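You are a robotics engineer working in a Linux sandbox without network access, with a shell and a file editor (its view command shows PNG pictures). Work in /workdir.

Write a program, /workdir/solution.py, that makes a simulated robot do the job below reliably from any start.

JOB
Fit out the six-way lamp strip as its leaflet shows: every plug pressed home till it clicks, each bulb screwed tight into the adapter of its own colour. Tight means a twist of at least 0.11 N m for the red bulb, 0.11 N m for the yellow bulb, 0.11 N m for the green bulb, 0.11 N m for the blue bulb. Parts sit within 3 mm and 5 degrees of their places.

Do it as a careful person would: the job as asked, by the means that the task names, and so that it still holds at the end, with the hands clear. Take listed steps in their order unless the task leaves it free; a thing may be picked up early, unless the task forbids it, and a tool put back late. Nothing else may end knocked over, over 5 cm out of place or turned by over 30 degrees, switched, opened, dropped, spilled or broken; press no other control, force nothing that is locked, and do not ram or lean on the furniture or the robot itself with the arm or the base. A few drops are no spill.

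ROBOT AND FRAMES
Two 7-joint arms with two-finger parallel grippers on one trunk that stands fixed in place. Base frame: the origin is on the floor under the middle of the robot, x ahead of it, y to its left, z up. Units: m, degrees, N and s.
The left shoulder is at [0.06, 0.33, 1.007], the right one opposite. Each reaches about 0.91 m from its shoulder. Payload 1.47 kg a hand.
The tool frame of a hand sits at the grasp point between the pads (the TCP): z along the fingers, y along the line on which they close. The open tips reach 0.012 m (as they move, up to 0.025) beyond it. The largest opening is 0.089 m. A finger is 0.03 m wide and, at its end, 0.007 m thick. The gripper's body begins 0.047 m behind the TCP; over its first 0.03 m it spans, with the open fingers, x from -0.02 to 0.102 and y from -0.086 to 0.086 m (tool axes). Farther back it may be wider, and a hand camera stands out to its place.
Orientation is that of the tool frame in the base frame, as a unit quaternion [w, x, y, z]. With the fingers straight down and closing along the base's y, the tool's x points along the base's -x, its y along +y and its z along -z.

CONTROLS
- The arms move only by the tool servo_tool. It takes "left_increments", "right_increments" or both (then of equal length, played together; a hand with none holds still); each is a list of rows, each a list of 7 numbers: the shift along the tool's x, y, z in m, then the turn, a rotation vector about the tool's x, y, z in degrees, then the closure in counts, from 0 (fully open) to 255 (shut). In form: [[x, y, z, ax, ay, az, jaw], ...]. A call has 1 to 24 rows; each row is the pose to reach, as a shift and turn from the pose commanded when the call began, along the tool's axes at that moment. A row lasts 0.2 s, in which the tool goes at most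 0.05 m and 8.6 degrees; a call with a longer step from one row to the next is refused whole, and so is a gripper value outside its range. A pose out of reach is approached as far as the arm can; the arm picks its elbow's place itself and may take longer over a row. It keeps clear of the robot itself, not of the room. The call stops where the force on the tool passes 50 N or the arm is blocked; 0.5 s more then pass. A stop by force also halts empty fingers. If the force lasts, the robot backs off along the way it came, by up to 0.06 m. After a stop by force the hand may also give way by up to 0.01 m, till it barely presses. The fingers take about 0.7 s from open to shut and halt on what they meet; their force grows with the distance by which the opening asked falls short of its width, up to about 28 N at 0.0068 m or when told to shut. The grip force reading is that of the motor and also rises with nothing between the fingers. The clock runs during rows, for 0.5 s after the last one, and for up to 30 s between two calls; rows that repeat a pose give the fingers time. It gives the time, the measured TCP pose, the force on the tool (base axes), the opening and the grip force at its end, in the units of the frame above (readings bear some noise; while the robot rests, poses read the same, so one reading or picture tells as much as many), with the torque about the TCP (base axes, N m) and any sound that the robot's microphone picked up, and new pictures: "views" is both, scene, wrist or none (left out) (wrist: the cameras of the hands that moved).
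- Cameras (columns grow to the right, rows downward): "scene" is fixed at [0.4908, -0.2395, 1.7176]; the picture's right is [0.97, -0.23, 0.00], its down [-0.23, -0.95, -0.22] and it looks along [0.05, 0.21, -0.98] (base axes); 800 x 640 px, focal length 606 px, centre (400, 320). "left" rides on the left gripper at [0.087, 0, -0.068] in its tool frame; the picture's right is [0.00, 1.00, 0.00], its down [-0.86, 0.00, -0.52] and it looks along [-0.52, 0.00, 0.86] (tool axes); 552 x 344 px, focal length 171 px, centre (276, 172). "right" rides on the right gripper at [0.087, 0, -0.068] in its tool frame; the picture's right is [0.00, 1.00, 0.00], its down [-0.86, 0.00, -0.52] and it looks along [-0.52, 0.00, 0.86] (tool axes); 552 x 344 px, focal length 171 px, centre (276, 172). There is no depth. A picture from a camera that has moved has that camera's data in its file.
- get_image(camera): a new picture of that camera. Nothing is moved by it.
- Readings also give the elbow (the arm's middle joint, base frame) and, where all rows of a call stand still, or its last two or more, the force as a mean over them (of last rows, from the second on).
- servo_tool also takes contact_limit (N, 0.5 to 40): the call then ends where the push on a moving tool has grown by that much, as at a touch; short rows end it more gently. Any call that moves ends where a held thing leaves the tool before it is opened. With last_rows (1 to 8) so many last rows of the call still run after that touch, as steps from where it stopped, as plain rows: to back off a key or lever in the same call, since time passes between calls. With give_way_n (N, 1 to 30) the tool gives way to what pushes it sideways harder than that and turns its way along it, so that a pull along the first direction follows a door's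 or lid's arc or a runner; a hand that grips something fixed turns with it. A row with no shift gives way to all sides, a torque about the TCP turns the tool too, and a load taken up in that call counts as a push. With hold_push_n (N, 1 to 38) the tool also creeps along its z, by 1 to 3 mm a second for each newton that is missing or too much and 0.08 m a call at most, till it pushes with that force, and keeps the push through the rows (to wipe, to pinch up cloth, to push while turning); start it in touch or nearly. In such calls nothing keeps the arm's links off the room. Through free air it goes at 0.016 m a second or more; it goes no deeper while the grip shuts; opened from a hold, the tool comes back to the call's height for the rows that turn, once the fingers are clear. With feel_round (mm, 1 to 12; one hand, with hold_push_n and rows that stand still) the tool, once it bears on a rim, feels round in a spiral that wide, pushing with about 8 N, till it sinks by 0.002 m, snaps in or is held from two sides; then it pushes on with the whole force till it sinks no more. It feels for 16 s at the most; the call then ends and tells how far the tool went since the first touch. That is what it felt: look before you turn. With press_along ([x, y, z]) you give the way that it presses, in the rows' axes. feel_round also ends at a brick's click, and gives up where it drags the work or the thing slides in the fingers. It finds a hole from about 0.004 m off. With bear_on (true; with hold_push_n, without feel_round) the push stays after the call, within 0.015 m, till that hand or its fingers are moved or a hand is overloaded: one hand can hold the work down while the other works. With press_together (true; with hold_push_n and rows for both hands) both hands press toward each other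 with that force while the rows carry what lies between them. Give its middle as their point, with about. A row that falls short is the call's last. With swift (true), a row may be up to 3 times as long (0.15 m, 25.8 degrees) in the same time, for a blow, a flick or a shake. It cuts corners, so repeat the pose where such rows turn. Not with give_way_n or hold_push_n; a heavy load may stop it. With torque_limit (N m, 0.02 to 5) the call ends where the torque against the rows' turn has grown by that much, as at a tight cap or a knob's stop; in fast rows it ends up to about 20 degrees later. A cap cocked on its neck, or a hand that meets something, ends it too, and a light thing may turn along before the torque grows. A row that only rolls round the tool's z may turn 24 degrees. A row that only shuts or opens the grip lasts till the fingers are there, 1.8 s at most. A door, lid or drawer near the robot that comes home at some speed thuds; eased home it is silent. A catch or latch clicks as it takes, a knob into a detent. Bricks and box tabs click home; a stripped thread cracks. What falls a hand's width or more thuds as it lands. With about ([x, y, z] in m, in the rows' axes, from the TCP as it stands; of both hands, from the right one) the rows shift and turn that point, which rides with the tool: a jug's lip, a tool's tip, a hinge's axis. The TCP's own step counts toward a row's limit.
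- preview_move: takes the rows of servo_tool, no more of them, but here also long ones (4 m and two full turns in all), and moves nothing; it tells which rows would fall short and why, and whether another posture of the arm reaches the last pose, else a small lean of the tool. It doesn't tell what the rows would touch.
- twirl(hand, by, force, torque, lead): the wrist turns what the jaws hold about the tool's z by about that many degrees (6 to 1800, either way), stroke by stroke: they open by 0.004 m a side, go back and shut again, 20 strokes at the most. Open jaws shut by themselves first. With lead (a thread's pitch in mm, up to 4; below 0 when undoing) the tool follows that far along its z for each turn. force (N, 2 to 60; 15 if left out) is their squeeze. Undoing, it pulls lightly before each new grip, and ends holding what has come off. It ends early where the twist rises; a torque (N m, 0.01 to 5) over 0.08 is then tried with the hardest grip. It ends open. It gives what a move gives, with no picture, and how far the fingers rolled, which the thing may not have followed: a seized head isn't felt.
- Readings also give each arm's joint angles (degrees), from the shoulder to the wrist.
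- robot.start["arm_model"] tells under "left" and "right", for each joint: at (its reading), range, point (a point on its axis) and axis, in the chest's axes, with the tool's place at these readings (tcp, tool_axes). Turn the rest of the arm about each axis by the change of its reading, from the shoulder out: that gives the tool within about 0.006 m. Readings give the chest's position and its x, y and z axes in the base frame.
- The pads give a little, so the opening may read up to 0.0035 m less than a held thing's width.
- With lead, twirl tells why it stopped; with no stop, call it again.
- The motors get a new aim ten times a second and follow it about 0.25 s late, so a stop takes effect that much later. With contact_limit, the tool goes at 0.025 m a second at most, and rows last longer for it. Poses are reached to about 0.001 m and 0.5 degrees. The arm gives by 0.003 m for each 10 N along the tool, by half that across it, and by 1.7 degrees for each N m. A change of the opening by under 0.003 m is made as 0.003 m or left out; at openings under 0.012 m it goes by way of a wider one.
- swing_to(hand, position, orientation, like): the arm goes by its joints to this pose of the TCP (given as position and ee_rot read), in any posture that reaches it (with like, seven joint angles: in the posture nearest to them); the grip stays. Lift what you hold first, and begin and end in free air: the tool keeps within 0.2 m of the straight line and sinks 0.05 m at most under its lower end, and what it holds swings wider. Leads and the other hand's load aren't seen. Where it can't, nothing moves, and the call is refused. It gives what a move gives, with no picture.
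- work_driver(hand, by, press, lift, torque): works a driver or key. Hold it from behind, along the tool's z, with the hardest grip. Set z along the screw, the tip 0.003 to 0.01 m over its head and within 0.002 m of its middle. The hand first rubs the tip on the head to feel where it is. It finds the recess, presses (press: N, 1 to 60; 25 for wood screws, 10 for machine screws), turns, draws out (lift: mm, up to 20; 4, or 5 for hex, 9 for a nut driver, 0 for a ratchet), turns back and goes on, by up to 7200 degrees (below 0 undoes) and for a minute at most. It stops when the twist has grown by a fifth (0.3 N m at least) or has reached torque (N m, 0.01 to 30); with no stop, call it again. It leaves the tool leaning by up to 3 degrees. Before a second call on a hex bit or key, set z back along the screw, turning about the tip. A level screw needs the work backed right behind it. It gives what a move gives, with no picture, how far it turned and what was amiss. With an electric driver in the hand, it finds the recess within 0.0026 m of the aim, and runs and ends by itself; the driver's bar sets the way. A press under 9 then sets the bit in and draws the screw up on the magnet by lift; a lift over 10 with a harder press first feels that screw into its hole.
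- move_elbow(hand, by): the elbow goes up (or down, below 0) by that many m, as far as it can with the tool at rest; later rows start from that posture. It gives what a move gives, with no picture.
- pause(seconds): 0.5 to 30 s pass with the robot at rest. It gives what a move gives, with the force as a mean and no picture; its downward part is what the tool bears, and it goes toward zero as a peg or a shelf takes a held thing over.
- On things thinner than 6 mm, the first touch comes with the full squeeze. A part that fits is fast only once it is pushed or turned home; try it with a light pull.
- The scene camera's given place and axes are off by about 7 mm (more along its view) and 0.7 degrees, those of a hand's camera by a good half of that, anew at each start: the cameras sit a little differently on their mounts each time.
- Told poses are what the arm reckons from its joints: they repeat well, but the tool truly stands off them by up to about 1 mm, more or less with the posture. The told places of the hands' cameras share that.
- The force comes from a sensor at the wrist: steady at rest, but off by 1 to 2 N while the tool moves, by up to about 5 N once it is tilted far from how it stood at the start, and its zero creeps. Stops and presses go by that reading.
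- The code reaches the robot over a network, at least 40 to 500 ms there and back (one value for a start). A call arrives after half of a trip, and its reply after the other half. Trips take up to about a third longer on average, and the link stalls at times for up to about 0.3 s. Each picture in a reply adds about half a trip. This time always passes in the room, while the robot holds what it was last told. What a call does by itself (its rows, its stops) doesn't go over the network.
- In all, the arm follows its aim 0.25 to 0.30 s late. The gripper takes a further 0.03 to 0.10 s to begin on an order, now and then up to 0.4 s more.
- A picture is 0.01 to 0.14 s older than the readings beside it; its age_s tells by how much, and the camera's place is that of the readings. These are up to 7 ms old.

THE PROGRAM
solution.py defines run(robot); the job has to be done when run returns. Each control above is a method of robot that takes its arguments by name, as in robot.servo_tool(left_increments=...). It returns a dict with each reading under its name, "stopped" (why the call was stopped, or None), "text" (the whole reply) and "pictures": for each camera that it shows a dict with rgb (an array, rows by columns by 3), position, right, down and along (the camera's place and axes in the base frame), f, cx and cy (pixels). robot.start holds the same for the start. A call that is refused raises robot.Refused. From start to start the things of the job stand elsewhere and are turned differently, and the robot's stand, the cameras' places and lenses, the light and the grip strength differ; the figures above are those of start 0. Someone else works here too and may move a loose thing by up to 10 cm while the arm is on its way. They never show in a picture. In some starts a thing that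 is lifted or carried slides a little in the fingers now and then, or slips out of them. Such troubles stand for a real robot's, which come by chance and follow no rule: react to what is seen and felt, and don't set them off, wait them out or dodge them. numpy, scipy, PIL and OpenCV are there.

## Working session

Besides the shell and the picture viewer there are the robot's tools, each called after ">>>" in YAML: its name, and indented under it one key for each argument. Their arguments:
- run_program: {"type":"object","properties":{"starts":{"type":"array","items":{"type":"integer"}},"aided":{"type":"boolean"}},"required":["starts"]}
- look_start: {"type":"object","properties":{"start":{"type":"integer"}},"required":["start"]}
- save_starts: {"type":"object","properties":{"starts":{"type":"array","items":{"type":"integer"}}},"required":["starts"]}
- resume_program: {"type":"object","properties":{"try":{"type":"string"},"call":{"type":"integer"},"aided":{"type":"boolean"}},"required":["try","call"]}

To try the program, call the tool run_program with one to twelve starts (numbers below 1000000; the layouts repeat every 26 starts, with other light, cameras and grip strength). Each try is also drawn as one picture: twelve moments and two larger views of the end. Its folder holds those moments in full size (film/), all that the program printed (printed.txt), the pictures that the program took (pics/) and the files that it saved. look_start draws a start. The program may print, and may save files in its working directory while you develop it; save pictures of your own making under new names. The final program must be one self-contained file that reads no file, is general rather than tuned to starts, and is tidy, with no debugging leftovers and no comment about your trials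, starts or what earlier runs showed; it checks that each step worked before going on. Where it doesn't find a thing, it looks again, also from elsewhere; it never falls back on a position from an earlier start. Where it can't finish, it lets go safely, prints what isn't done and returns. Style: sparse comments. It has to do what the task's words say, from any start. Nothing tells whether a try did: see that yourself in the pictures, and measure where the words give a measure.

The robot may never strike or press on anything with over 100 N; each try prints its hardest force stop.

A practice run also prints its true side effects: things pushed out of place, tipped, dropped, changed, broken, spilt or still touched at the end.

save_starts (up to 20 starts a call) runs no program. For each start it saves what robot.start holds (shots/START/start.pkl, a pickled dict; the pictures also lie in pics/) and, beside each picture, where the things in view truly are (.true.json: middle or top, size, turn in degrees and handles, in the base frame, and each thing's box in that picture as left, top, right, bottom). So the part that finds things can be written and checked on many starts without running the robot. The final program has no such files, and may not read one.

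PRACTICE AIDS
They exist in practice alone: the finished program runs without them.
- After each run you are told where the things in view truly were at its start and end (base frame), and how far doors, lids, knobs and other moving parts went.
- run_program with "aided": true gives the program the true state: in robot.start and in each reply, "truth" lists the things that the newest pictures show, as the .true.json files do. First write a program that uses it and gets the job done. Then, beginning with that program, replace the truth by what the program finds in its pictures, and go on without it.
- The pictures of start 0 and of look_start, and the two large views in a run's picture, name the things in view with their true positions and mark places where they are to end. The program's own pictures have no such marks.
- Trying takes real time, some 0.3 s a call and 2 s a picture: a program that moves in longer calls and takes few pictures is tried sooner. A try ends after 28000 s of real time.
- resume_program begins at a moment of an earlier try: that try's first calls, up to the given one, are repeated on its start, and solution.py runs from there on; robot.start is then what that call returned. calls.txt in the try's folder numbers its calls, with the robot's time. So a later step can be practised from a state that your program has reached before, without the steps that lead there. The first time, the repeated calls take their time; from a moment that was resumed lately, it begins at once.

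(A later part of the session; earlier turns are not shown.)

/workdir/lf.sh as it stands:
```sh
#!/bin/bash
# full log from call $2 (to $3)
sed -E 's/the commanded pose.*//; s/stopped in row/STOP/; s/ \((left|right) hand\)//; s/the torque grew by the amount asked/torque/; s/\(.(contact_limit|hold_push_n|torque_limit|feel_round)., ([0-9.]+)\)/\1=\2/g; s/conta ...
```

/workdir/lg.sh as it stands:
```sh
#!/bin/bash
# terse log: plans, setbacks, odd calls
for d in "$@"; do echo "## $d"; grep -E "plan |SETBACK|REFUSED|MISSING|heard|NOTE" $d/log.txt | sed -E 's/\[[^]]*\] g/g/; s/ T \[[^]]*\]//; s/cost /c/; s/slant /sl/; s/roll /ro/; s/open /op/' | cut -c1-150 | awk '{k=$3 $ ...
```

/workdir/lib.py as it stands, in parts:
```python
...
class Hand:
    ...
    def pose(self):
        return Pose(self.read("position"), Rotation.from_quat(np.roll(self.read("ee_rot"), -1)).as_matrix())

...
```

```bash
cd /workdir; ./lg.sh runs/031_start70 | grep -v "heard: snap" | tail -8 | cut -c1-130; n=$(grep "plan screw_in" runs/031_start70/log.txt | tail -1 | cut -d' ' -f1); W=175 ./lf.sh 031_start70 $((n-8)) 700
```

```text
472 952 plan g 45 green bulb left c1.06 sl0 ro0 op52 0.5s
527 1063 NOTE screwed [-0.  0. -0.]
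527 1063 plan lay_down 0 blue bulb right c2.33 sl0 ro-0 op84 2.9s
534 1076 NOTE pick blue bulb right c2.00 END op88 ->14
546 1095 plan stand_up 0 blue bulb right c0.98 sl-66 ro0 op57 0.5s
550 1103 NOTE pick blue bulb right c0.99 sl-66 d10 op57 ->14
563 1122 plan g 45 blue bulb right c1.88 sl36 ro0 op52 0.7s
624 1221 NOTE screwed [0. 0. 0.]
1 0.9 l servo 1 [ 447.7 225.3 1087.1] g 88.8 F [0.0,-0.3,0.0] T [0.04,0.0,0.0] 
2 2.2 r servo 4 [ 444.8 -126.2 1087. ] g 88.8 F [-0.3,-0.1,-0.2] T [0.02,-0.05,-0.01] 
3 5.5 l swing 0 [ 71.3 659.4 1097. ] g 88.8 F [0.1,-0.1,0.0] T [0.01,0.02,0.01] [ -48 -34 -28 122 -15 89 -104]
4 8.4 r swing 0 [ 130.1 -613.2 1095.5] g 88.8 F [0.0,-0.1,0.0] T [0.02,0.01,0.0] [ -60 -32 -12 123 -5 94 -119]
5 9.5 r swing 0 [ 71.2 -659.7 1097.5] g 88.8 F [-0.6,0.1,0.2] T [-0.02,-0.07,-0.01] [ -73 -29 -11 122 -5 87 -115]
7 12.8 l swing 0 [492.5 264.2 928.1] g 88.8 F [-0.4,0.0,0.1] T [-0.02,-0.05,0.01] [ -4 7 9 114 7 73 -138]
8 14.6 l swing 0 [533.2 192.6 903.7] g 88.8 F [-0.2,0.0,-0.1] T [-0.01,-0.01,0.01] [ -1 14 13 109 10 65 -143]
10 16.3 l swing 0 [653.7 76.2 900.3] g 88.8 F [0.1,0.5,-0.2] T [-0.09,0.02,0.01] [ 10 38 11 77 12 65 -107]
11 16 gauge left [506.7 39. 754.3] -44.91 [ -0.1 180.1 25.1] [-4.2 4.8 -4.1 -0.2 1. 10.3] [313,247,237] 0.7s
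11 16 found night light [497.5 201.3 754.2] tilt 90 ERR [ 0.5 -0.7 0.2] tilt 90 yaw 150.0 pins -29/0
11 16 found night light [425.3 259.3 754.1] tilt 89 ERR [0.3 0.3 0.1] tilt 90 yaw -112.0 pins -111/-0
11 16 found red adapter [397.3 -4.5 750.8] tilt 90 ERR [0.3 0.5 0.8] tilt 90 yaw 135.0 pins 45/-0
11 16 found yellow adapter [686. 7.5 750.3] tilt 90 ERR [2. 0.5 0.3] tilt 90 yaw 109.0 pins 18/-0
11 16 found green adapter [ 708.9 -136.8 750.2] tilt 89 ERR [ 2.9 -0.8 0.2] tilt 90 yaw -89.0 pins -177/0
11 16 found blue adapter [ 606.9 -148.6 775.9] tilt 0 ERR [ 1.9 -0.6 -1.1] tilt 0 yaw -163.0 pins 0/0
11 16 found red bulb [463.8 -79.5 749.7] tilt 78 ERR [ 1.8 -0.5 0.7] tilt 78 yaw 110.0 pins 19/-0
11 16 found yellow bulb [548. 150. 749.8] tilt 78 ERR [ 1. -0. 0.8] tilt 79 yaw -176.0 pins 12/0
11 16 found green bulb [613. 63.2 749.2] tilt 78 ERR [1. 0.2 0.2] tilt 78 yaw -65.0 pins -155/0
11 16 found blue bulb [730.7 -65.8 748.9] tilt 78 ERR [ 1.7 0.2 -0.1] tilt 78 yaw -148.0 pins -150/-0
11 16 17.1s
11 16 == checkpoint
11 16 plan stand_up 0 red bulb left cost 0.89 slant 66 roll 0 open 57 0.8s
12 37.9 l swing 0 [450.9 -20.7 800.3] g 88.8 F [-0.2,0.1,-0.7] T [-0.07,-0.01,0.03] [ 18 24 19 120 27 35 -45]
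13 38 look 38 drift [-0.4 -0.5 -0.2]
14 39.7 l swing 0 [479.2 -34.4 813.3] g 88.8 F [0.2,-0.2,-0.1] T [0.01,0.03,0.0] [ 26 22 15 120 -12 26 -74]
15 40 look 77 drift [-0. 0.1 -0.2]
15 40 found red bulb [464. -79.6 749.8] tilt 78 ERR [ 2. -0.6 0.8] tilt 78 yaw 110.0 pins 20/-0
15 40 0.4s
15 40 review red bulb [464. -79.6 749.8] tilt 78 ERR [ 2. -0.6 0.8] tilt 78 yaw 110.0 pins 20/-0
15 40 inspect red bulb [464. -79.6 749.8] tilt 78 ERR [ 2. -0.6 0.8] tilt 78 yaw 110.0 pins 20/-0
15 40 NOTE pick red bulb left cost 0.82 sl66 d10 op57 ->23
16 41.9 l servo 1 [479.2 -34.1 813. ] g 56.8 F [0.3,-0.3,-0.3] T [0.03,0.04,0.0] 
17 43.9 l swing 0 [ 473.8 -106.2 813.8] g 56.8 F [0.2,-0.2,-0.3] T [0.04,0.03,0.01] [ 43 44 8 77 -10 70 -17]
18 44 look 53 drift [-0.4 -0.5 -0.7]
18 44 review red bulb [464. -79.5 750. ] tilt 78 ERR [ 2. -0.5 1. ] tilt 78 yaw 110.0 pins 20/-0
19 47.2 l servo 12 cl=6 [470.2 -95.3 766.2] g 56.8 F [0.2,-0.1,-0.3] T [0.03,0.03,0.01] 
20 48.9 l servo 1 [470.9 -95.1 766.3] g 44.5 F [0.0,-0.1,-0.6] T [0.03,0.01,0.0] 
21 50.1 l servo 3 [471. -95.3 806.3] g 44.5 F [0.0,-0.1,-0.9] T [0.04,0.02,0.0] 
22 50 look 41 drift [-0.4 -0.5 -0.8]
22 50 load [ 0.1 -0.1 13.4] [ 52.3 -0.9 -23.5] red bulb [465.6 -78.5 789.5] tilt 78 ERR [ 1.6 0.5 -0.5] tilt 78 yaw 112.0 pins 21/-0
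23 52.9 l swing 0 [500.8 -68.9 836.3] g 44.5 F [0.0,-0.4,-0.2] T [0.06,0.01,0.02] [ 36 22 6 121 -11 13 -10]
24 54.7 l swing 0 [520.9 -50.4 836.6] g 44.5 F [0.3,-0.3,0.0] T [0.04,0.05,0.0] [ 31 31 4 135 -12 -40 -5]
25 55.9 l swing 0 [530.8 -41. 824.4] g 44.5 F [0.2,-1.0,-0.1] T [0.07,0.04,0.08] [ 29 42 5 132 -11 -60 -4]
26 56 look 84 drift [-0.1 -0.4 -0.2]
26 56 load [-0. 0.1 14.1] [ 52.2 -0.9 -23.6] red bulb [540.7 -50. 803.4] tilt 0 ERR [1.7 0. 0.4] tilt 0 yaw 135.0 pins 45/0
27 60.0 l servo 19 cl=3 [530.9 -40.8 793.8] g 44.5 F [0.2,-0.5,0.5] T [0.04,0.03,0.03] STOP 15: force; 
27 60 lower -> 3.0
28 61.0 l servo 1 [530.8 -40.8 793.7] g 51.5 F [0.0,-0.5,0.4] T [0.06,0.04,0.05] 
29 62.2 l servo 3 [530.3 -40.2 843.4] g 51.5 F [0.1,-0.7,0.1] T [0.05,0.02,0.07] 
29 62 NOTE boxed ['yellow adapter','blue bulb'] 19s
29 62 == checkpoint
29 62 plan lay_down 0 yellow adapter left cost 6.78 slant 114 roll 10 open 46 6.1s
30 89.0 l swing 0 [580.1 -0.2 861.6] g 51.5 F [0.9,-0.5,0.5] T [0.07,0.14,-0.01] [ 22 26 11 132 2 -28 -45]
31 91.4 l swing 0 [677.9 86.8 861.2] g 51.5 F [0.1,-0.2,0.1] T [0.04,0.02,0.01] [ 4 32 16 100 28 29 -128]
32 92.3 l swing 0 [678.4 86.7 831.3] g 51.5 F [0.1,-0.2,0.0] T [0.03,0.01,0.02] [ 3 36 17 101 29 26 -130]
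33 92 look 84 drift [ 0.1 0.1 -0.1]
34 95.8 l swing 0 [641. 55. 841.7] g 51.5 F [0.0,0.0,0.0] T [0.0,0.0,0.0] [27 33 -8 97 38 41 -5]
35 96 look 192 drift [-0.2 -1.1 -0.1]
35 96 found yellow adapter [685.1 7.4 751. ] tilt 90 ERR [1.1 0.4 1. ] tilt 90 yaw 109.0 pins 20/0
35 96 0.7s
35 96 review yellow adapter [685.1 7.4 751.1] tilt 90 ERR [1.1 0.4 1.1] tilt 90 yaw 109.0 pins 20/0
35 96 inspect yellow adapter [685.1 7.4 751.1] tilt 90 ERR [1.1 0.4 1.1] tilt 90 yaw 109.0 pins -1/89
35 96 NOTE pick yellow adapter left cost 6.16 sl114 d-3 op46 ->14
36 101.6 l servo 1 [641. 54.9 841.5] g 45.6 F [-0.2,0.0,-0.1] T [-0.01,-0.02,0.02] 
37 103.4 l swing 0 [693. 21.8 820.3] g 45.6 F [-0.4,0.1,-0.6] T [-0.04,-0.04,0.03] [ 5 53 22 71 9 51 -55]
38 103 look 70 drift [-0.5 -0.5 0.4]
38 103 review yellow adapter [685.3 7.5 751.2] tilt 90 ERR [1.3 0.5 1.2] tilt 90 yaw 109.0 pins 4/90
39 107.0 l servo 12 cl=6 [693.3 -0.1 774.4] g 45.6 F [-0.2,0.2,-0.2] T [-0.04,-0.02,0.02] 
40 108.5 l servo 1 [693.2 -0.1 774.5] g 40.3 F [-0.2,0.2,-0.1] T [-0.04,-0.03,0.03] 
41 109.7 l servo 3 [692.9 0.5 814.5] g 40.3 F [-0.4,0.2,-1.2] T [-0.07,-0.04,0.03] 
42 110 look 53 drift [-0.3 -0.1 -0.3]
42 110 load [-0.4 -0. 26.3] [52.9 -0. 22.1] yellow adapter [686.3 9.1 790.4] tilt 89 ERR [1.3 1.1 0.4] tilt 90 yaw 20.0 pins 86/89
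43 111.7 l swing 0 [612.7 25.7 818.8] g 40.3 F [0.1,-0.3,-0.7] T [0.03,0.01,0.01] [ 18 33 10 102 6 32 -36]
44 113.2 l swing 0 [533.5 51. 824.2] g 40.3 F [-0.1,-0.5,-0.2] T [0.09,0.01,0.04] [ 31 17 0 131 4 8 -18]
45 113 look 154 drift [-0.4 -0.2 -0.7]
45 113 load [-0.5 -0. 26.4] [53. -0. 21.8] yellow adapter [528.5 60.9 799.3] tilt 90 ERR [ 0.5 0.9 -0.7] tilt 91 yaw -131.0 pins -136/75
46 116.4 l servo 12 cl=3 [534.8 50.7 798.7] g 40.3 F [0.0,-0.4,0.7] T [0.06,0.02,0.03] STOP 12: force; 
46 116 lower -> -1.4
47 117.4 l servo 1 [534.8 50.7 798.6] g 48.3 F [0.2,-0.5,0.3] T [0.08,0.05,0.03] 
48 118.6 l servo 3 [534.6 51.5 847.1] g 48.3 F [-0.1,-0.5,0.3] T [0.08,0.01,0.03] 
48 119 NOTE boxed [] 12s
48 119 == checkpoint
48 119 plan stand_up 0 night light left cost 2.04 slant 66 roll 0 open 55 5.7s
49 137.3 l swing 0 [464.2 213.8 825.6] g 48.3 F [-0.3,-0.2,-0.2] T [0.04,-0.03,0.01] [ 13 8 -1 132 12 47 2]
50 137 look 99 drift [ 0.2 -1.5 0.5]
51 140.5 l swing 0 [492.1 168.2 825.6] g 48.3 F [0.0,-0.3,-0.3] T [0.04,0.0,0.01] [ 24 7 -5 137 13 28 101]
52 140 look 120 drift [ 0.7 -0.6 0.4]
52 140 found night light [497.6 201.5 754. ] tilt 89 ERR [ 0.6 -0.5 -0. ] tilt 90 yaw 150.0 pins -30/-0
52 140 0.2s
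52 140 review night light [497.6 201.5 754. ] tilt 89 ERR [ 0.6 -0.5 -0. ] tilt 90 yaw 150.0 pins -30/-0
52 140 inspect night light [497.6 201.5 754. ] tilt 89 ERR [ 0.6 -0.5 -0. ] tilt 90 yaw 150.0 pins 150/51
52 140 NOTE pick night light left cost 1.99 sl66 d10 op55 ->19
53 143.2 l servo 1 [492. 168.2 825.4] g 55.7 F [0.0,-0.3,-0.1] T [0.04,-0.01,0.01] 
54 147.2 l swing 0 [478.9 169.4 811.4] g 55.7 F [0.4,-1.0,-0.4] T [0.16,0.04,0.05] [ 20 12 10 132 -39 43 -60]
55 147 look 16 drift [-0.3 0.3 0.1]
55 147 review night light [497.7 201.6 754. ] tilt 90 ERR [ 0.7 -0.4 0. ] tilt 90 yaw 150.0 pins 150/51
56 150.6 l servo 12 cl=6 [489.3 186.3 765.5] g 55.7 F [0.5,-0.8,-0.4] T [0.14,0.05,0.05] 
57 152.4 l servo 1 [489.3 186.2 765.7] g 46.4 F [0.4,-1.0,-0.4] T [0.16,0.04,0.05] 
58 153.6 l servo 3 [489.4 186.9 805. ] g 46.4 F [0.5,-0.9,-0.4] T [0.12,0.07,0.06] 
59 154 look 14 drift [ 0. -0. 0.]
59 154 load [ 0.4 0. 13.3] [ 52.7 0. -22.5] night light [498.9 202.1 793.2] tilt 91 ERR [0.9 0.1 0.2] tilt 90 yaw 150.0 pins 152/51
59 154 REFUSED swing_to left [-13 7 22 155 -58 -21 -35] [444.4 123.5 834.9] it found no way ther
60 155.7 l swing 0 [460. 144.6 834.5] g 46.4 F [0.5,-0.7,-0.5] T [0.09,0.07,0.04] [ 11 0 8 151 -49 6 -46]
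61 157.0 l swing 0 [444.5 123.9 835.1] g 46.4 F [0.2,-0.5,-0.4] T [0.05,0.03,0.02] [-11 7 20 155 -59 -22 -34]
62 158.5 l swing 0 [412.9 83.1 835.2] g 46.4 F [0.0,0.0,-0.7] T [-0.04,0.0,0.01] [-25 40 25 153 -65 -56 -16]
63 159.4 l swing 0 [413.3 83.2 818.7] g 46.4 F [-0.2,0.0,-0.6] T [-0.03,-0.03,0.04] [-24 43 24 152 -64 -56 -20]
64 159 look 55 drift [-0.3 -0.6 -0.2]
64 159 load [ 0.5 -0. 13.3] [ 52.9 0. -22. ] night light [418.4 71.8 802. ] tilt 1 ERR [1.4 0.8 1. ] tilt 1 yaw 147.0 pins 150/0
65 163.4 l servo 18 cl=3 [413.1 83.7 790.3] g 46.4 F [0.0,0.2,0.3] T [-0.02,-0.01,0.03] STOP 16: force; 
65 163 lower -> 1.2
66 164.4 l servo 1 [413.1 83.7 790.3] g 54.1 F [-0.2,0.0,-0.3] T [-0.04,-0.03,0.05] 
67 165.6 l servo 3 [413.3 83.6 842.4] g 54.1 F [-0.4,-0.2,-0.2] T [-0.03,-0.03,0.07] 
67 166 == checkpoint
67 166 plan plug_in 30 night light left cost 0.83 slant 0 roll 0 open 59 1.6s
67 166 NOTE pick night light left cost 0.83 sl0 d5 op59 ->31
68 168.2 l servo 1 [413.2 83.7 841.7] g 58.9 F [-0.2,-0.1,-0.1] T [-0.01,-0.01,0.04] 
69 169.6 l swing 0 [413.3 80.8 872.1] g 58.9 F [-0.1,-0.3,-0.1] T [0.01,-0.01,0.02] [-21 13 28 159 -59 -43 -15]
70 170.8 l swing 0 [414.9 78.8 872.1] g 58.9 F [0.1,-0.4,-0.1] T [0.04,0.01,0.02] [-12 -5 33 160 -47 -21 -19]
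71 172.9 l swing 0 [417.6 71.1 852.1] g 58.9 F [0.2,-0.2,-0.1] T [0.01,0.03,0.0] [ 26 4 10 133 -1 43 -38]
72 173 look 111 drift [-0.6 0.3 -0.5]
72 173 review night light [417.6 72.7 771.9] tilt 0 ERR [ 0.6 0.7 -1.1] tilt 0 yaw 148.0 pins 150/-0
73 176.2 l servo 12 cl=6 [418.1 72.9 802.3] g 58.9 F [0.0,-0.3,-0.3] T [0.04,0.0,0.01] 
74 177.8 l servo 1 [418. 73. 802.3] g 46.7 F [0.1,-0.3,-0.4] T [0.04,0.01,0.01] 
75 179.0 l servo 3 [418.4 72.9 842. ] g 46.7 F [-0.2,-0.2,-1.0] T [0.04,-0.02,0.01] 
76 179 look 90 drift [-0.5 -0.5 -0.3]
76 179 load [ 0.5 0. 17.5] [ 0.1 -0. -57.3] night light [419.3 72.3 811.9] tilt 0 ERR [ 1.3 0.3 -1.1] tilt 0 yaw 147.0 pins 150/-0
77 180.4 l swing 0 [566.6 236. 852.4] g 46.7 F [0.2,-0.3,-0.8] T [0.06,0.03,0.01] [ 12 17 -2 116 1 48 -35]
78 180 look 122 drift [-1.2 -1.9 0.3]
78 180 load [ 0.5 0. 17.5] [ 0.1 -0. -57.3] night light [566.7 235.1 822.6] tilt 0 ERR [ 0.7 -0.9 0.6] tilt 0 yaw 178.0 pins -180/0
79 181.8 l servo 3 [566.5 236.4 832.8] g 46.7 F [0.0,0.0,-1.0] T [-0.01,0.01,0.02] 
80 183.9 l servo 11 cl=3 [567.3 236.5 828.3] g 46.7 F [-0.1,-0.4,-0.2] T [0.06,-0.01,0.01] STOP 7: force; 
80 184 lower -> 18.7
81 189.9 l servo 21 push=5 tl=0.06 [568. 236.3 828. ] g 46.7 F [-0.8,-0.7,4.8] T [-0.05,0.04,0.01] 
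82 191.5 l servo 5 push=1 [566.5 237.6 828.1] g 46.7 F [-0.1,-0.2,0.1] T [0.01,0.04,0.01] 
83 192.4 l servo 1 [566.7 237.1 833.3] g 46.7 F [0.0,-0.1,-0.7] T [0.01,0.0,0.0] 
84 194.2 l servo 6 [566.5 238.9 833.3] g 46.7 F [0.0,-0.3,-0.8] T [0.04,0.0,0.0] 
85 196.2 l servo 11 cl=3 [567.3 238.9 828.1] g 46.7 F [-0.2,-0.2,0.0] T [0.04,-0.01,0.01] STOP 7: force; 
85 196 lower -> 18.5
86 202.6 l servo 21 push=5 tl=0.06 [567.6 238.4 828.2] g 46.7 F [0.1,-0.7,4.5] T [0.04,0.05,0.03] 
87 204.2 l servo 5 push=1 [567.1 239. 828.1] g 46.7 F [0.0,-0.2,0.0] T [0.06,-0.01,0.0] 
88 205.0 l servo 1 [566.9 239.3 832.8] g 46.7 F [-0.1,-0.3,-1.1] T [0.03,-0.02,-0.01] 
89 206.8 l servo 6 [566.4 234. 833.3] g 46.7 F [-0.2,-0.4,-0.6] T [0.06,-0.03,0.0] 
90 208.8 l servo 11 cl=3 [566.5 233.5 828.2] g 46.7 F [-0.2,-0.4,0.0] T [0.05,-0.02,0.01] STOP 7: force; 
90 209 lower -> 18.6
91 212.8 l servo 21 push=5 tl=0.06 [565.8 234.2 824.6] g 46.7 F [0.1,0.1,-0.4] T [0.05,0.01,0.05] STOP 13: torque; 
92 214.2 l servo 6 push=9 tl=0.1 [566.4 234.1 819.8] g 46.7 F [-0.1,0.4,0.1] T [0.02,-0.01,-0.13] STOP 5: torque; 
92 214 twist -0.130
93 216.4 l servo 8 push=26 [566.6 233.9 810.4] g 46.7 F [-4.6,1.3,23.8] T [-0.01,-0.01,0.01] heard: snap
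94 219.0 l servo 10 push=1 [564.7 234.7 810.1] g 46.7 F [0.1,-0.2,2.4] T [0.03,-0.03,0.0] 
95 220.0 l servo 1 [564.4 234.7 809. ] g 53.6 F [-0.1,-0.2,-0.3] T [0.03,-0.01,0.01] 
96 221.2 l servo 3 [564.8 235. 861.5] g 53.6 F [-0.2,-0.4,-0.5] T [0.06,-0.02,0.0] 
96 221 == checkpoint
96 221 plan lay_down 0 night light left cost 1.09 slant -90 roll 0 open 85 4.2s
97 226.9 l swing 0 [398.6 302.5 814.2] g 53.6 F [-0.3,-0.1,-0.4] T [-0.03,-0.02,0.01] [ -2 -1 -3 146 25 49 -53]
98 227 look 21 drift [-0.4 -0.9 0.4]
99 228.6 l swing 0 [437.8 295. 824.3] g 53.6 F [-0.3,0.1,-0.9] T [-0.01,-0.02,0.0] [ 5 4 3 137 -8 50 -73]
100 229 look 30 drift [-1.2 -0.4 -0.5]
100 229 found night light [425.3 259.5 753.7] tilt 89 ERR [ 0.3 0.5 -0.3] tilt 90 yaw -112.0 pins -112/0
100 229 0.2s
100 229 review night light [425.3 259.6 753.6] tilt 89 ERR [ 0.3 0.6 -0.4] tilt 90 yaw -112.0 pins -112/0
100 229 inspect night light [425.3 259.6 753.6] tilt 89 ERR [ 0.3 0.6 -0.4] tilt 90 yaw -112.0 pins -112/18
100 229 NOTE pick night light left cost 1.06 END op85 ->14
101 234.6 l servo 1 [437.5 295.1 824.6] g 85.6 F [-0.3,-0.2,-0.7] T [0.04,-0.02,-0.01] 
102 235.9 l swing 0 [426.1 258.8 809.6] g 85.6 F [0.0,-0.2,-0.5] T [0.02,0.01,0.01] [ 6 -1 6 148 0 34 -101]
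103 236 look 28 drift [-0.3 -0.6 0.1]
103 236 review night light [425.8 259.4 754.1] tilt 89 ERR [0.8 0.4 0.1] tilt 90 yaw -112.0 pins -111/18
104 239.2 l servo 12 cl=6 [426.6 259.8 759.4] g 85.6 F [0.0,-0.5,-0.4] T [0.07,0.01,0.01] 
105 240.9 l servo 1 [426.6 259.8 759.8] g 72.8 F [-0.2,-0.4,-0.3] T [0.06,-0.02,0.01] 
106 242.1 l servo 3 [426.4 260.2 799.9] g 72.8 F [-0.2,-0.2,-0.9] T [0.03,-0.02,0.0] 
107 242 look 22 drift [-0.3 0.1 -0.1]
107 242 load [ 0. 12.5 5.8] [-0.1 57.3 0.2] night light [426.9 260. 794.3] tilt 90 ERR [0.9 1. 0.3] tilt 90 yaw -112.0 pins -111/18
108 243.4 l swing 0 [417.1 169.7 808.3] g 72.8 F [0.1,-0.5,-0.7] T [0.07,0.0,0.01] [ 12 2 13 146 -6 32 -104]
109 243 look 41 drift [-0.3 0.1 -0.2]
109 243 load [ 0. 12.5 5.8] [-0.1 57.3 0.2] night light [417.5 169.8 802.5] tilt 90 ERR [1.5 0.8 0.5] tilt 91 yaw -136.0 pins -135/15
110 246.1 l servo 13 cl=3 [417.5 170.2 783.8] g 72.8 F [-0.1,-0.3,-0.1] T [0.05,-0.01,0.01] STOP 10: force; 
110 246 lower -> 0.0
111 247.2 l servo 1 [417.5 170.2 783.7] g 80.3 F [0.0,-0.3,-0.4] T [0.04,-0.01,0.01] 
112 248.4 l servo 3 [417.5 170.5 835.9] g 80.3 F [0.0,-0.1,-0.5] T [0.02,-0.01,0.01] 
< truncated lines 188-733 >
...144.9 875.2] g 44.0 F [0.3,-0.4,3.4] T [0.0,-0.13,0.02] 
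489 986.6 l servo 4 push=1 [656.2 144.9 875.2] g 44.0 F [0.9,-0.6,0.6] T [-0.03,-0.1,0.0] 
490 987.6 l servo 1 [656. 144.9 875. ] g 52.8 F [-0.1,-0.2,-0.4] T [0.03,-0.01,0.0] 
491 990.8 l servo 13 [656.5 145.4 874.5] g 52.8 F [0.0,-0.3,-0.4] T [0.05,-0.02,0.0] 
492 992.3 l servo 1 [656.4 144.9 874.6] g 44.0 F [-0.1,-0.7,-0.4] T [0.08,-0.02,0.0] 
493 996.9 l servo 14 push=3 tl=0.06 [657.3 144.8 873.7] g 44.0 F [0.0,-0.7,3.0] T [0.02,-0.18,0.02] 
494 998.3 l servo 4 push=1 [656.5 144.4 873.8] g 44.0 F [-0.3,-0.4,2.3] T [-0.03,-0.01,0.02] 
495 999.3 l servo 1 [656.4 144.7 873.4] g 52.8 F [-0.1,-0.2,-0.2] T [0.03,-0.02,0.0] 
496 1002.5 l servo 13 [656.8 145.5 873. ] g 52.8 F [0.1,-0.4,-0.8] T [0.05,0.0,0.0] 
497 1004.2 l servo 1 [656.8 145.1 873.6] g 44.0 F [0.3,-0.7,2.0] T [0.04,0.03,-0.01] 
498 1008.9 l servo 14 push=3 tl=0.06 [657.4 145.1 872.7] g 44.0 F [0.9,-1.1,3.4] T [-0.01,-0.07,0.02] 
499 1010.2 l servo 4 push=1 [657.4 145.2 872.7] g 44.0 F [0.4,-0.7,0.4] T [0.02,-0.04,-0.02] 
500 1011.2 l servo 1 [657.4 145.2 872.6] g 52.8 F [0.1,-0.2,-0.4] T [0.02,0.01,0.0] 
501 1014.5 l servo 13 [657. 145.2 872.7] g 52.8 F [0.2,-0.2,-0.5] T [0.03,0.02,0.0] 
502 1016.0 l servo 1 [656.2 144.9 872.9] g 44.0 F [0.0,-0.4,-0.5] T [0.04,0.0,-0.01] 
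503 1020.2 l servo 14 push=3 tl=0.06 [656.7 144.5 871.9] g 44.0 F [1.1,-0.4,3.0] T [-0.07,-0.07,0.02] 
504 1021.6 l servo 4 push=1 [656.4 144.6 871.9] g 44.0 F [0.4,-0.1,0.4] T [-0.04,-0.1,0.0] 
505 1022.6 l servo 1 [656.2 144.7 871.5] g 52.8 F [0.2,-0.1,-0.4] T [0.02,0.02,0.0] 
506 1025.8 l servo 13 [656.9 145.7 871.8] g 52.8 F [0.0,-0.2,-0.7] T [0.02,-0.01,0.0] 
507 1027.3 l servo 1 [657. 144.9 872.1] g 44.0 F [-0.6,-0.4,1.8] T [0.05,0.0,0.0] 
508 1031.1 l servo 14 push=3 tl=0.06 [656.3 144.8 871.1] g 44.0 F [0.0,-1.1,2.7] T [-0.01,-0.02,0.03] 
509 1032.5 l servo 4 push=1 [656.3 144.8 871.1] g 44.0 F [0.4,-0.9,0.3] T [0.01,-0.06,-0.02] 
510 1033.5 l servo 1 [655.9 145.4 871.6] g 52.8 F [-0.1,-0.1,-0.7] T [0.02,-0.02,-0.01] 
511 1036.7 l servo 13 [657.3 145.3 871.5] g 52.8 F [0.2,-0.2,-0.4] T [0.03,0.03,0.0] 
512 1038.5 l servo 1 [657.2 144.8 871.9] g 44.5 F [-0.1,-0.6,2.0] T [0.06,0.03,0.01] 
513 1042.2 l servo 14 push=3 tl=0.06 [657.4 144.5 871.1] g 44.5 F [1.7,-1.7,1.9] T [-0.11,-0.26,0.0] 
514 1043.7 l servo 4 push=1 [657.1 144.7 871.1] g 44.5 F [0.4,-0.8,0.6] T [-0.01,-0.08,0.01] 
515 1044.7 l servo 1 [657.1 144.7 871.1] g 52.8 F [-0.2,0.0,-0.4] T [0.01,-0.04,0.01] 
516 1047.9 l servo 13 [656.9 145.3 870.2] g 52.8 F [-0.1,0.0,-0.6] T [0.0,-0.03,0.0] 
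517 1049.4 l servo 1 [656.9 144.7 870.8] g 44.0 F [0.2,-0.4,-0.5] T [0.04,0.01,0.0] 
518 1051.1 l servo 14 push=3 tl=0.06 [657.3 144.4 870.5] g 44.0 F [0.2,-0.5,-0.5] T [0.01,-0.03,-0.08] STOP 5: torque; 
519 1052.1 l servo 1 [657.3 144.4 870.5] g 52.8 F [-0.1,0.0,-0.5] T [0.0,-0.01,0.0] 
520 1053.5 l servo 4 [656.8 145.9 869. ] g 52.8 F [-0.1,0.1,-0.3] T [-0.01,-0.01,0.0] 
521 1055.0 l servo 1 [657. 145.1 869.6] g 44.0 F [-0.1,-0.4,-0.5] T [0.04,-0.02,0.01] 
521 1055 twist 0.010
522 1056.4 l servo 4 [657.3 145.2 869.7] g 44.0 F [-0.4,-0.5,-0.5] T [0.04,-0.02,0.11] 
522 1056 twist 0.110
523 1057.8 l servo 4 [657.3 145.1 869.6] g 44.0 F [0.0,-0.3,-0.6] T [0.02,-0.03,0.14] 
523 1058 twist 0.140
524 1059.2 l servo 4 [657.3 145. 869.6] g 44.0 F [0.0,-0.5,-0.6] T [0.04,-0.02,0.16] 
524 1059 twist 0.160
525 1060.6 l servo 4 [657.3 145.1 869.5] g 44.0 F [0.0,-0.3,-0.4] T [-0.03,0.0,0.17] 
525 1061 twist 0.170
526 1061.6 l servo 1 [657.3 145.1 869.5] g 52.5 F [0.2,-0.1,-0.6] T [0.02,0.02,0.0] 
527 1062.8 l servo 3 [656.8 145.1 919.6] g 52.5 F [-0.2,-0.1,-0.6] T [0.02,-0.04,-0.01] 
527 1063 NOTE screwed [-0. 0. -0.]
527 1063 == checkpoint
527 1063 plan lay_down 0 blue bulb right cost 2.33 slant 0 roll -0 open 84 2.9s
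528 1067.2 l swing 0 [424.5 434.3 998.4] g 52.5 F [-0.8,0.6,-1.0] T [-0.09,-0.06,0.04] [ -7 -1 -8 112 -2 90 -29]
529 1069.9 l swing 0 [ 72. 660. 1097.4] g 52.5 F [-0.1,-0.1,-0.3] T [0.01,-0.02,0.0] [-63 -30 -18 122 -9 87 -50]
530 1072.6 r swing 0 [ 510. -322.7 899.9] g 52.5 F [-0.4,-1.2,0.3] T [0.17,-0.07,0.02] [ -9 -6 12 140 -8 34 -19]
531 1074.2 r swing 0 [ 650. -105.4 815.9] g 52.5 F [-0.9,-2.5,0.8] T [0.3,-0.09,0.12] [ 4 31 15 121 -9 -6 -5]
532 1074 look 45 drift [-0.2 1.2 0.8]
533 1076.0 r swing 0 [674.1 -91.1 804.1] g 52.5 F [-1.1,-1.5,-0.2] T [0.21,-0.13,0.04] [15 39 7 95 -8 32 -4]
534 1076 look 33 drift [ 1.1 -0.1 -0.8]
534 1076 found blue bulb [729.1 -64.8 748.5] tilt 78 ERR [ 0.1 1.2 -0.5] tilt 78 yaw -148.0 pins -150/-0
534 1076 0.3s
534 1076 review blue bulb [729.1 -64.8 748.5] tilt 78 ERR [ 0.1 1.2 -0.5] tilt 78 yaw -148.0 pins -150/-0
534 1076 inspect blue bulb [729.1 -64.8 748.5] tilt 78 ERR [ 0.1 1.2 -0.5] tilt 78 yaw -148.0 pins -150/-0
534 1076 NOTE pick blue bulb right cost 2.00 END op88 ->14
535 1081.0 r servo 1 [675.2 -90.7 803.3] g 88.3 F [-0.6,-1.4,0.1] T [0.2,-0.1,0.02] 
536 1082.3 r swing 0 [702.8 -78.5 800.4] g 88.3 F [-1.0,-1.7,0.4] T [0.23,-0.12,0.07] [ 14 40 8 101 -6 10 0]
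537 1082 look 16 drift [0.2 0.5 0.3]
537 1082 review blue bulb [728.9 -64.7 749. ] tilt 78 ERR [-0.1 1.3 0. ] tilt 78 yaw -148.0 pins -150/-0
538 1085.6 r servo 12 cl=6 [724.9 -67.6 757.4] g 88.3 F [-0.9,-2.1,0.3] T [0.28,-0.12,0.09] 
539 1087.1 r servo 1 [724.7 -67.6 757.5] g 76.0 F [-0.9,-2.2,0.4] T [0.31,-0.11,0.1] 
540 1088.3 r servo 3 [723.9 -67.7 796.7] g 76.0 F [-0.8,-1.9,-0.1] T [0.26,-0.11,0.07] 
541 1088 look 15 drift [0.1 0.4 0.1]
541 1088 load [ -0.3 -15.7 6.7] [ 0.1 -56.1 -11.7] blue bulb [728.4 -64. 788.5] tilt 78 ERR [0.4 2. 0.5] tilt 79 yaw -148.0 pins -150/0
542 1090.2 r swing 0 [637.6 -48.8 807.8] g 76.0 F [-0.3,-0.2,-0.2] T [0.03,-0.05,-0.01] [ 21 44 7 80 -6 56 -16]
543 1090 look 40 drift [ 0.3 -0.1 -0.3]
543 1090 load [ -0.3 -15.7 6.7] [ 0.1 -56.1 -11.7] blue bulb [637.9 -47.9 798.4] tilt 78 ERR [-0.1 1.1 0.4] tilt 79 yaw -125.0 pins -129/29
544 1093.2 r servo 13 cl=3 [637.8 -48.3 783. ] g 76.0 F [-0.3,-0.5,0.3] T [0.09,-0.07,0.0] STOP 11: force; 
544 1093 lower -> -0.7
545 1094.2 r servo 1 [637.7 -48.3 782.9] g 82.9 F [-0.3,-0.6,0.0] T [0.07,-0.05,0.0] 
546 1095.4 r servo 3 [637.1 -49. 832.6] g 82.9 F [-0.4,-0.6,-0.2] T [0.07,-0.06,-0.01] 
546 1095 == checkpoint
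546 1095 plan stand_up 0 blue bulb right cost 0.98 slant -66 roll 0 open 57 0.5s
547 1099.7 r swing 0 [624.5 1. 836.6] g 82.9 F [-0.2,-0.9,0.1] T [0.14,-0.05,0.02] [ 43 38 -12 89 -4 44 130]
548 1100 look 82 drift [-0.2 -0.1 -0.7]
549 1102.6 r swing 0 [586.7 -32.2 835. ] g 82.9 F [-0.3,-0.6,0.0] T [0.09,-0.05,0.0] [ 42 38 -10 86 -8 61 37]
550 1103 look 69 drift [ 0.4 -0.3 -0.4]
550 1103 found blue bulb [636.2 -49.7 772.8] tilt 78 ERR [ 0.2 1.3 -0.2] tilt 79 yaw -126.0 pins -134/-0
550 1103 0.5s
550 1103 review blue bulb [636.2 -49.7 772.8] tilt 78 ERR [ 0.2 1.3 -0.2] tilt 79 yaw -126.0 pins -134/-0
550 1103 inspect blue bulb [636.2 -49.7 772.8] tilt 78 ERR [ 0.2 1.3 -0.2] tilt 79 yaw -126.0 pins -134/-0
550 1103 NOTE pick blue bulb right cost 0.99 sl-66 d10 op57 ->14
551 1104.8 r servo 1 [586.8 -32.2 835. ] g 56.8 F [-0.3,-0.7,0.0] T [0.09,-0.05,0.0] 
552 1106.4 r swing 0 [615.3 -30.2 837.1] g 56.8 F [-0.5,-0.7,0.0] T [0.09,-0.08,0.0] [ 46 38 -18 89 -1 52 76]
553 1106 look 49 drift [ 0. -0.7 -0.4]
553 1106 review blue bulb [636.2 -49.6 773. ] tilt 78 ERR [0.2 1.4 0. ] tilt 79 yaw -126.0 pins -134/0
554 1109.7 r servo 12 cl=6 [623.1 -36.5 788.8] g 56.8 F [-0.2,-0.6,0.2] T [0.09,-0.03,0.01] 
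555 1111.2 r servo 1 [623.2 -36.5 789.2] g 43.5 F [-0.1,-0.5,0.4] T [0.08,-0.02,0.0] 
556 1112.4 r servo 3 [623. -36.6 829.7] g 43.5 F [-0.1,-0.5,0.0] T [0.08,-0.03,-0.01] 
557 1112 look 31 drift [ 0.2 -0.1 0.1]
557 1112 load [ 0.9 0.1 13.1] [-52.5 -0.2 -22.9] blue bulb [637.7 -49.5 814.5] tilt 79 ERR [0.7 0.5 1.5] tilt 79 yaw -126.0 pins -134/-0
558 1114.9 r swing 0 [713.5 23.2 929. ] g 43.5 F [-1.5,-2.0,-0.5] T [0.24,-0.14,-0.13] [15 43 6 74 53 49 71]
559 1116.1 r swing 0 [743.4 42.4 895.1] g 43.5 F [-2.0,-2.2,-1.1] T [0.24,-0.1,-0.18] [ 8 53 17 72 74 43 66]
560 1116 look 3 drift [-0. -0. 0.]
560 1116 load [ 0.6 0.1 13.4] [-52.6 -0.1 -22.8] blue bulb [747.1 53.9 872.7] tilt 0 ERR [ 0.1 -0.1 -0.3] tilt 0 yaw -161.0 pins 165/-0
561 1120.0 r servo 17 cl=3 [742.8 42.4 870.2] g 43.5 F [-1.9,-2.9,-0.5] T [0.23,-0.06,-0.15] STOP 14: force; 
561 1120 lower -> 0.3
562 1121.0 r servo 1 [742.8 42.4 870.2] g 52.5 F [-1.8,-2.5,-0.5] T [0.23,-0.09,-0.16] 
563 1122.2 r servo 3 [743. 42.2 920.1] g 52.5 F [-2.1,-2.4,-0.8] T [0.26,-0.12,-0.21] 
563 1122 == checkpoint
563 1122 plan g 45 blue bulb right cost 1.88 slant 36 roll 0 open 52 0.7s
564 1124.5 r swing 0 [728.6 38.8 944.6] g 52.5 F [-1.3,-2.0,0.1] T [0.23,-0.15,-0.02] [21 40 5 78 40 32 33]
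565 1126.1 r swing 0 [714.3 35.4 915.3] g 52.5 F [-0.8,-2.1,0.2] T [0.26,-0.1,0.1] [32 38 -3 88 6 19 -5]
566 1126 look 35 drift [ 0.5 0.6 -0.2]
566 1126 review blue bulb [746.6 55.2 848.4] tilt 0 ERR [0.6 1.2 0.4] tilt 0 yaw -161.0 pins 165/-0
567 1129.3 r servo 12 cl=6 [739.6 51. 874.9] g 52.5 F [-0.9,-2.1,0.4] T [0.25,-0.1,0.1] 
568 1130.8 r servo 1 [739.5 50.9 874.9] g 43.5 F [-0.8,-2.1,0.5] T [0.25,-0.08,0.09] 
569 1133.7 r servo 7 push=3 tl=0.06 [739.6 56.8 874.2] g 43.5 F [0.6,-1.8,3.7] T [0.31,-0.15,0.14] 
570 1135.3 r servo 5 push=1 [739.2 56.3 874.2] g 43.5 F [-0.1,-1.6,0.5] T [0.3,-0.1,0.14] 
571 1136.3 r servo 1 [739.3 56.3 875.3] g 52.5 F [-0.2,-1.9,0.6] T [0.26,0.0,0.13] 
572 1139.7 r servo 13 [744.3 47.6 875.8] g 52.5 F [-0.7,-1.6,0.4] T [0.16,-0.09,-0.03] 
573 1141.5 r servo 1 [744.2 47.9 875.6] g 43.5 F [-1.3,-1.9,-0.4] T [0.26,-0.15,-0.07] 
574 1144.4 r servo 14 push=3 tl=0.06 [739.9 50.9 874.7] g 43.5 F [-0.4,-2.7,1.8] T [0.19,-0.16,0.09] STOP 9: torque; 
575 1145.4 r servo 1 [739.8 50.9 874.5] g 52.5 F [-1.2,-2.2,0.6] T [0.27,-0.12,0.12] 
576 1147.8 r servo 8 [744.7 47.3 873.7] g 52.5 F [-1.2,-1.6,-0.3] T [0.22,-0.16,-0.07] 
577 1149.3 r servo 1 [744.4 47.3 874. ] g 44.0 F [-1.0,-1.5,0.0] T [0.21,-0.14,-0.05] 
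577 1149 twist -0.053
578 1150.7 r servo 4 [744.2 47.4 873.9] g 44.0 F [-1.1,-1.6,0.0] T [0.21,-0.16,-0.06] 
578 1151 twist -0.063
579 1152.1 r servo 4 [743.7 48. 873.7] g 44.0 F [-2.0,-1.0,0.0] T [0.32,-0.14,-0.04] 
579 1152 twist -0.049
580 1153.5 r servo 4 [743.2 48.3 873.7] g 44.0 F [-1.2,-1.5,-0.1] T [0.3,-0.15,-0.01] 
580 1154 twist -0.010
581 1154.9 r servo 4 [742.4 48.7 873.8] g 44.0 F [-1.3,-1.1,0.1] T [0.38,-0.07,0.02] 
581 1155 twist 0.018
582 1156.3 r servo 4 [741.6 49.2 873.8] g 44.0 F [-1.2,-1.5,0.3] T [0.31,-0.11,0.03] 
582 1156 twist 0.031
583 1157.7 r servo 4 [741.3 49.5 873.7] g 44.0 F [-1.2,-1.9,0.4] T [0.25,-0.16,0.04] 
583 1158 twist 0.045
584 1158.8 r servo 1 [741.2 49.6 873.8] g 52.8 F [-1.3,-2.0,0.2] T [0.26,-0.17,0.04] 
585 1160.8 r servo 5 [744.1 47.6 873.3] g 52.8 F [-1.2,-1.5,-0.7] T [0.24,-0.15,-0.07] 
586 1162.3 r servo 1 [744.3 47.2 873.1] g 44.0 F [-1.3,-1.4,-0.3] T [0.2,-0.15,-0.07] 
587 1164.9 r servo 14 push=3 tl=0.06 [740.6 49.8 872.7] g 44.0 F [-0.7,-2.1,1.0] T [0.25,-0.18,0.05] STOP 8: torque; 
588 1165.9 r servo 1 [740.6 49.8 872.6] g 52.5 F [-1.0,-2.1,0.2] T [0.27,-0.13,0.09] 
589 1167.7 r servo 6 [744.1 47.3 872.3] g 52.5 F [-1.3,-1.6,0.1] T [0.2,-0.15,-0.07] 
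590 1169.2 r servo 1 [744.1 47.7 873.4] g 44.0 F [-1.2,-1.7,-0.1] T [0.21,-0.14,-0.07] 
590 1169 twist -0.075
591 1170.7 r servo 4 [743.8 47.8 873.4] g 44.0 F [-0.8,-1.4,-0.2] T [0.2,-0.14,-0.05] 
591 1171 twist -0.052
592 1172.0 r servo 4 [743.2 47.7 873.3] g 44.0 F [-1.6,-1.4,0.0] T [0.29,-0.15,-0.03] 
592 1172 twist -0.035
593 1173.5 r servo 4 [742.5 48. 873.1] g 44.0 F [-1.1,-2.1,0.1] T [0.28,-0.12,0.01] 
593 1174 twist 0.012
594 1174.8 r servo 4 [742. 48.7 873.2] g 44.0 F [-1.0,-2.3,0.0] T [0.3,-0.15,0.03] 
594 1175 twist 0.035
595 1176.2 r servo 4 [741.5 49. 873.2] g 44.0 F [-1.2,-2.0,0.2] T [0.26,-0.14,0.03] 
595 1176 twist 0.034
596 1177.7 r servo 4 [740.8 49.2 873.1] g 44.0 F [-0.5,-1.5,0.4] T [0.28,-0.15,0.07] 
596 1178 twist 0.076
597 1178.7 r servo 1 [740.8 49.2 873.1] g 52.8 F [-1.0,-2.1,0.3] T [0.26,-0.12,0.07] 
598 1180.3 r servo 5 [744.4 47.7 872.3] g 52.8 F [-1.2,-1.6,0.0] T [0.21,-0.15,-0.06] 
599 1181.8 r servo 1 [744.4 47.5 872.5] g 43.5 F [-1.5,-1.7,-0.2] T [0.22,-0.18,-0.08] 
600 1184.0 r servo 14 push=3 tl=0.06 [741.6 48.8 872.1] g 43.5 F [-0.5,-1.6,1.8] T [0.31,-0.17,0.04] STOP 6: torque; 
601 1185.0 r servo 1 [741.6 48.8 871.9] g 52.5 F [-1.2,-2.2,0.3] T [0.27,-0.15,0.05] 
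602 1186.6 r servo 5 [744.2 47.4 872.3] g 52.5 F [-1.1,-1.5,-0.1] T [0.2,-0.14,-0.06] 
603 1188.1 r servo 1 [744.3 47.2 872.5] g 44.5 F [-1.2,-1.8,0.0] T [0.22,-0.15,-0.06] 
603 1188 twist -0.066
604 1189.5 r servo 4 [744. 47.3 872.5] g 44.5 F [-1.1,-1.6,-0.1] T [0.21,-0.15,-0.06] 
604 1190 twist -0.065
605 1190.9 r servo 4 [743.4 47.5 872.4] g 44.5 F [-0.8,-1.2,0.1] T [0.23,-0.22,-0.04] 
605 1191 twist -0.043
606 1192.3 r servo 4 [742.9 47.7 872.4] g 44.5 F [-1.6,-1.4,0.3] T [0.19,-0.19,-0.04] 
606 1192 twist -0.046
607 1193.7 r servo 4 [742. 48.4 872.2] g 44.5 F [-0.4,-2.3,0.0] T [0.22,-0.26,0.0] 
607 1194 twist 0.006
608 1195.2 r servo 4 [741.8 49. 872. ] g 44.5 F [0.5,-2.6,0.2] T [0.19,-0.32,0.03] 
608 1195 twist 0.044
609 1196.5 r servo 4 [741. 49.2 872.3] g 44.5 F [0.2,-3.4,0.4] T [0.14,-0.31,0.06] 
609 1196 twist 0.079
610 1197.7 r servo 1 [740.2 50. 872.8] g 52.8 F [-1.2,-2.1,0.3] T [0.26,-0.14,0.05] 
611 1199.3 r servo 5 [744.1 47.8 871.6] g 52.8 F [-1.3,-1.5,0.0] T [0.19,-0.16,-0.08] 
612 1200.8 r servo 1 [744.2 47.8 871.9] g 43.5 F [-1.0,-1.6,0.0] T [0.2,-0.13,-0.05] 
613 1202.9 r servo 14 push=3 tl=0.06 [740.9 49.6 871.6] g 43.5 F [-0.6,-1.5,0.7] T [0.27,-0.13,0.06] STOP 8: torque; 
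614 1203.9 r servo 1 [740.9 49.4 871.6] g 52.5 F [-1.1,-1.8,0.2] T [0.24,-0.14,0.06] 
615 1205.8 r servo 6 [744.7 47. 871.8] g 52.5 F [-1.2,-1.9,0.2] T [0.2,-0.14,-0.06] 
616 1207.3 r servo 1 [744.2 47.4 871. ] g 44.0 F [-1.1,-1.5,-0.2] T [0.2,-0.12,-0.06] 
616 1207 twist -0.065
617 1208.7 r servo 4 [743.9 47.5 871. ] g 44.0 F [-1.3,-1.4,0.0] T [0.17,-0.17,-0.08] 
617 1209 twist -0.086
618 1210.9 r servo 4 [743.2 47.4 871.1] g 44.0 F [-1.6,-1.4,-0.1] T [0.28,-0.14,-0.02] 
618 1211 twist -0.026
619 1212.3 r servo 4 [742.8 47.8 871.1] g 44.0 F [-1.2,-2.2,-2.5] T [0.22,-0.15,0.0] 
619 1212 twist 0.001
620 1214.5 r servo 4 [742.4 48.1 871. ] g 44.0 F [0.0,-1.7,-0.4] T [0.23,-0.22,0.02] 
620 1214 twist 0.028
621 1215.9 r servo 4 [741.7 49. 871. ] g 44.0 F [-0.8,-2.3,-1.6] T [0.2,-0.15,0.06] 
621 1216 twist 0.067
622 1217.3 r servo 4 [741.1 49.5 870.9] g 44.0 F [0.3,-2.1,-3.0] T [0.24,-0.2,0.11] 
622 1217 twist 0.122
623 1219.1 r servo 1 [740.8 49.2 870.6] g 52.5 F [-1.1,-2.1,0.7] T [0.22,-0.11,0.04] 
624 1221.1 r servo 3 [740.7 49.2 921. ] g 52.8 F [-1.4,-1.9,0.5] T [0.21,-0.15,0.02] 
624 1221 NOTE screwed [0. 0. 0.]
625 1223.4 r swing 0 [ 342.1 -486.3 1032.7] g 52.5 F [-0.6,-0.5,-0.1] T [0.06,-0.07,-0.02] [-35 -20 6 124 1 88 -42]
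626 1225.8 r swing 0 [ 73.1 -659.6 1097.3] g 52.5 F [-0.5,-0.3,0.4] T [0.04,-0.09,0.0] [-78 -29 -7 122 -4 86 -56]
```

```bash
cd /workdir
for k in 33 40 35; do ./lg.sh runs/031_start$k | grep -E "^##|SETBACK|MISSING|heard: [^s]" -B1 | grep -v "^--" | cut -c1-110; done
```

```text
## runs/031_start33
21 53 NOTE pick green bulb left c3.71 sl66 d3 op57 ->23
47 93 SETBACK the green bulb does not go in
204 406 REFUSED swing_to right [ 59   9   9 152  63 -39   4] [394.6 -10.9 881.9] it found no way ther
204 406 SETBACK no clear way for the arm
236 473 NOTE pick yellow adapter left c0.52 sl0 d11 op53 ->31
270 548 SETBACK the pins of the yellow adapter do not find their holes
382 764 NOTE pick yellow adapter left c0.99 sl-12 d3 op53 ->31
416 841 SETBACK the pins of the yellow adapter do not find their holes
## runs/031_start40
153 349 NOTE pick blue adapter left c0.93 sl24 d10 op53 ->31
190 436 SETBACK the pins of the blue adapter do not find their holes
270 615 NOTE pick blue adapter left c1.21 sl24 d10 op53 ->31
307 708 SETBACK the pins of the blue adapter do not find their holes
## runs/031_start35
97 204 NOTE pick night light right c1.03 sl0 d5 op59 ->31
102 211 SETBACK the red bulb is not where it was
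340 692 NOTE pick green adapter right c0.58 sl0 d10 op53 ->31
345 699 SETBACK the yellow bulb is not where it was
```

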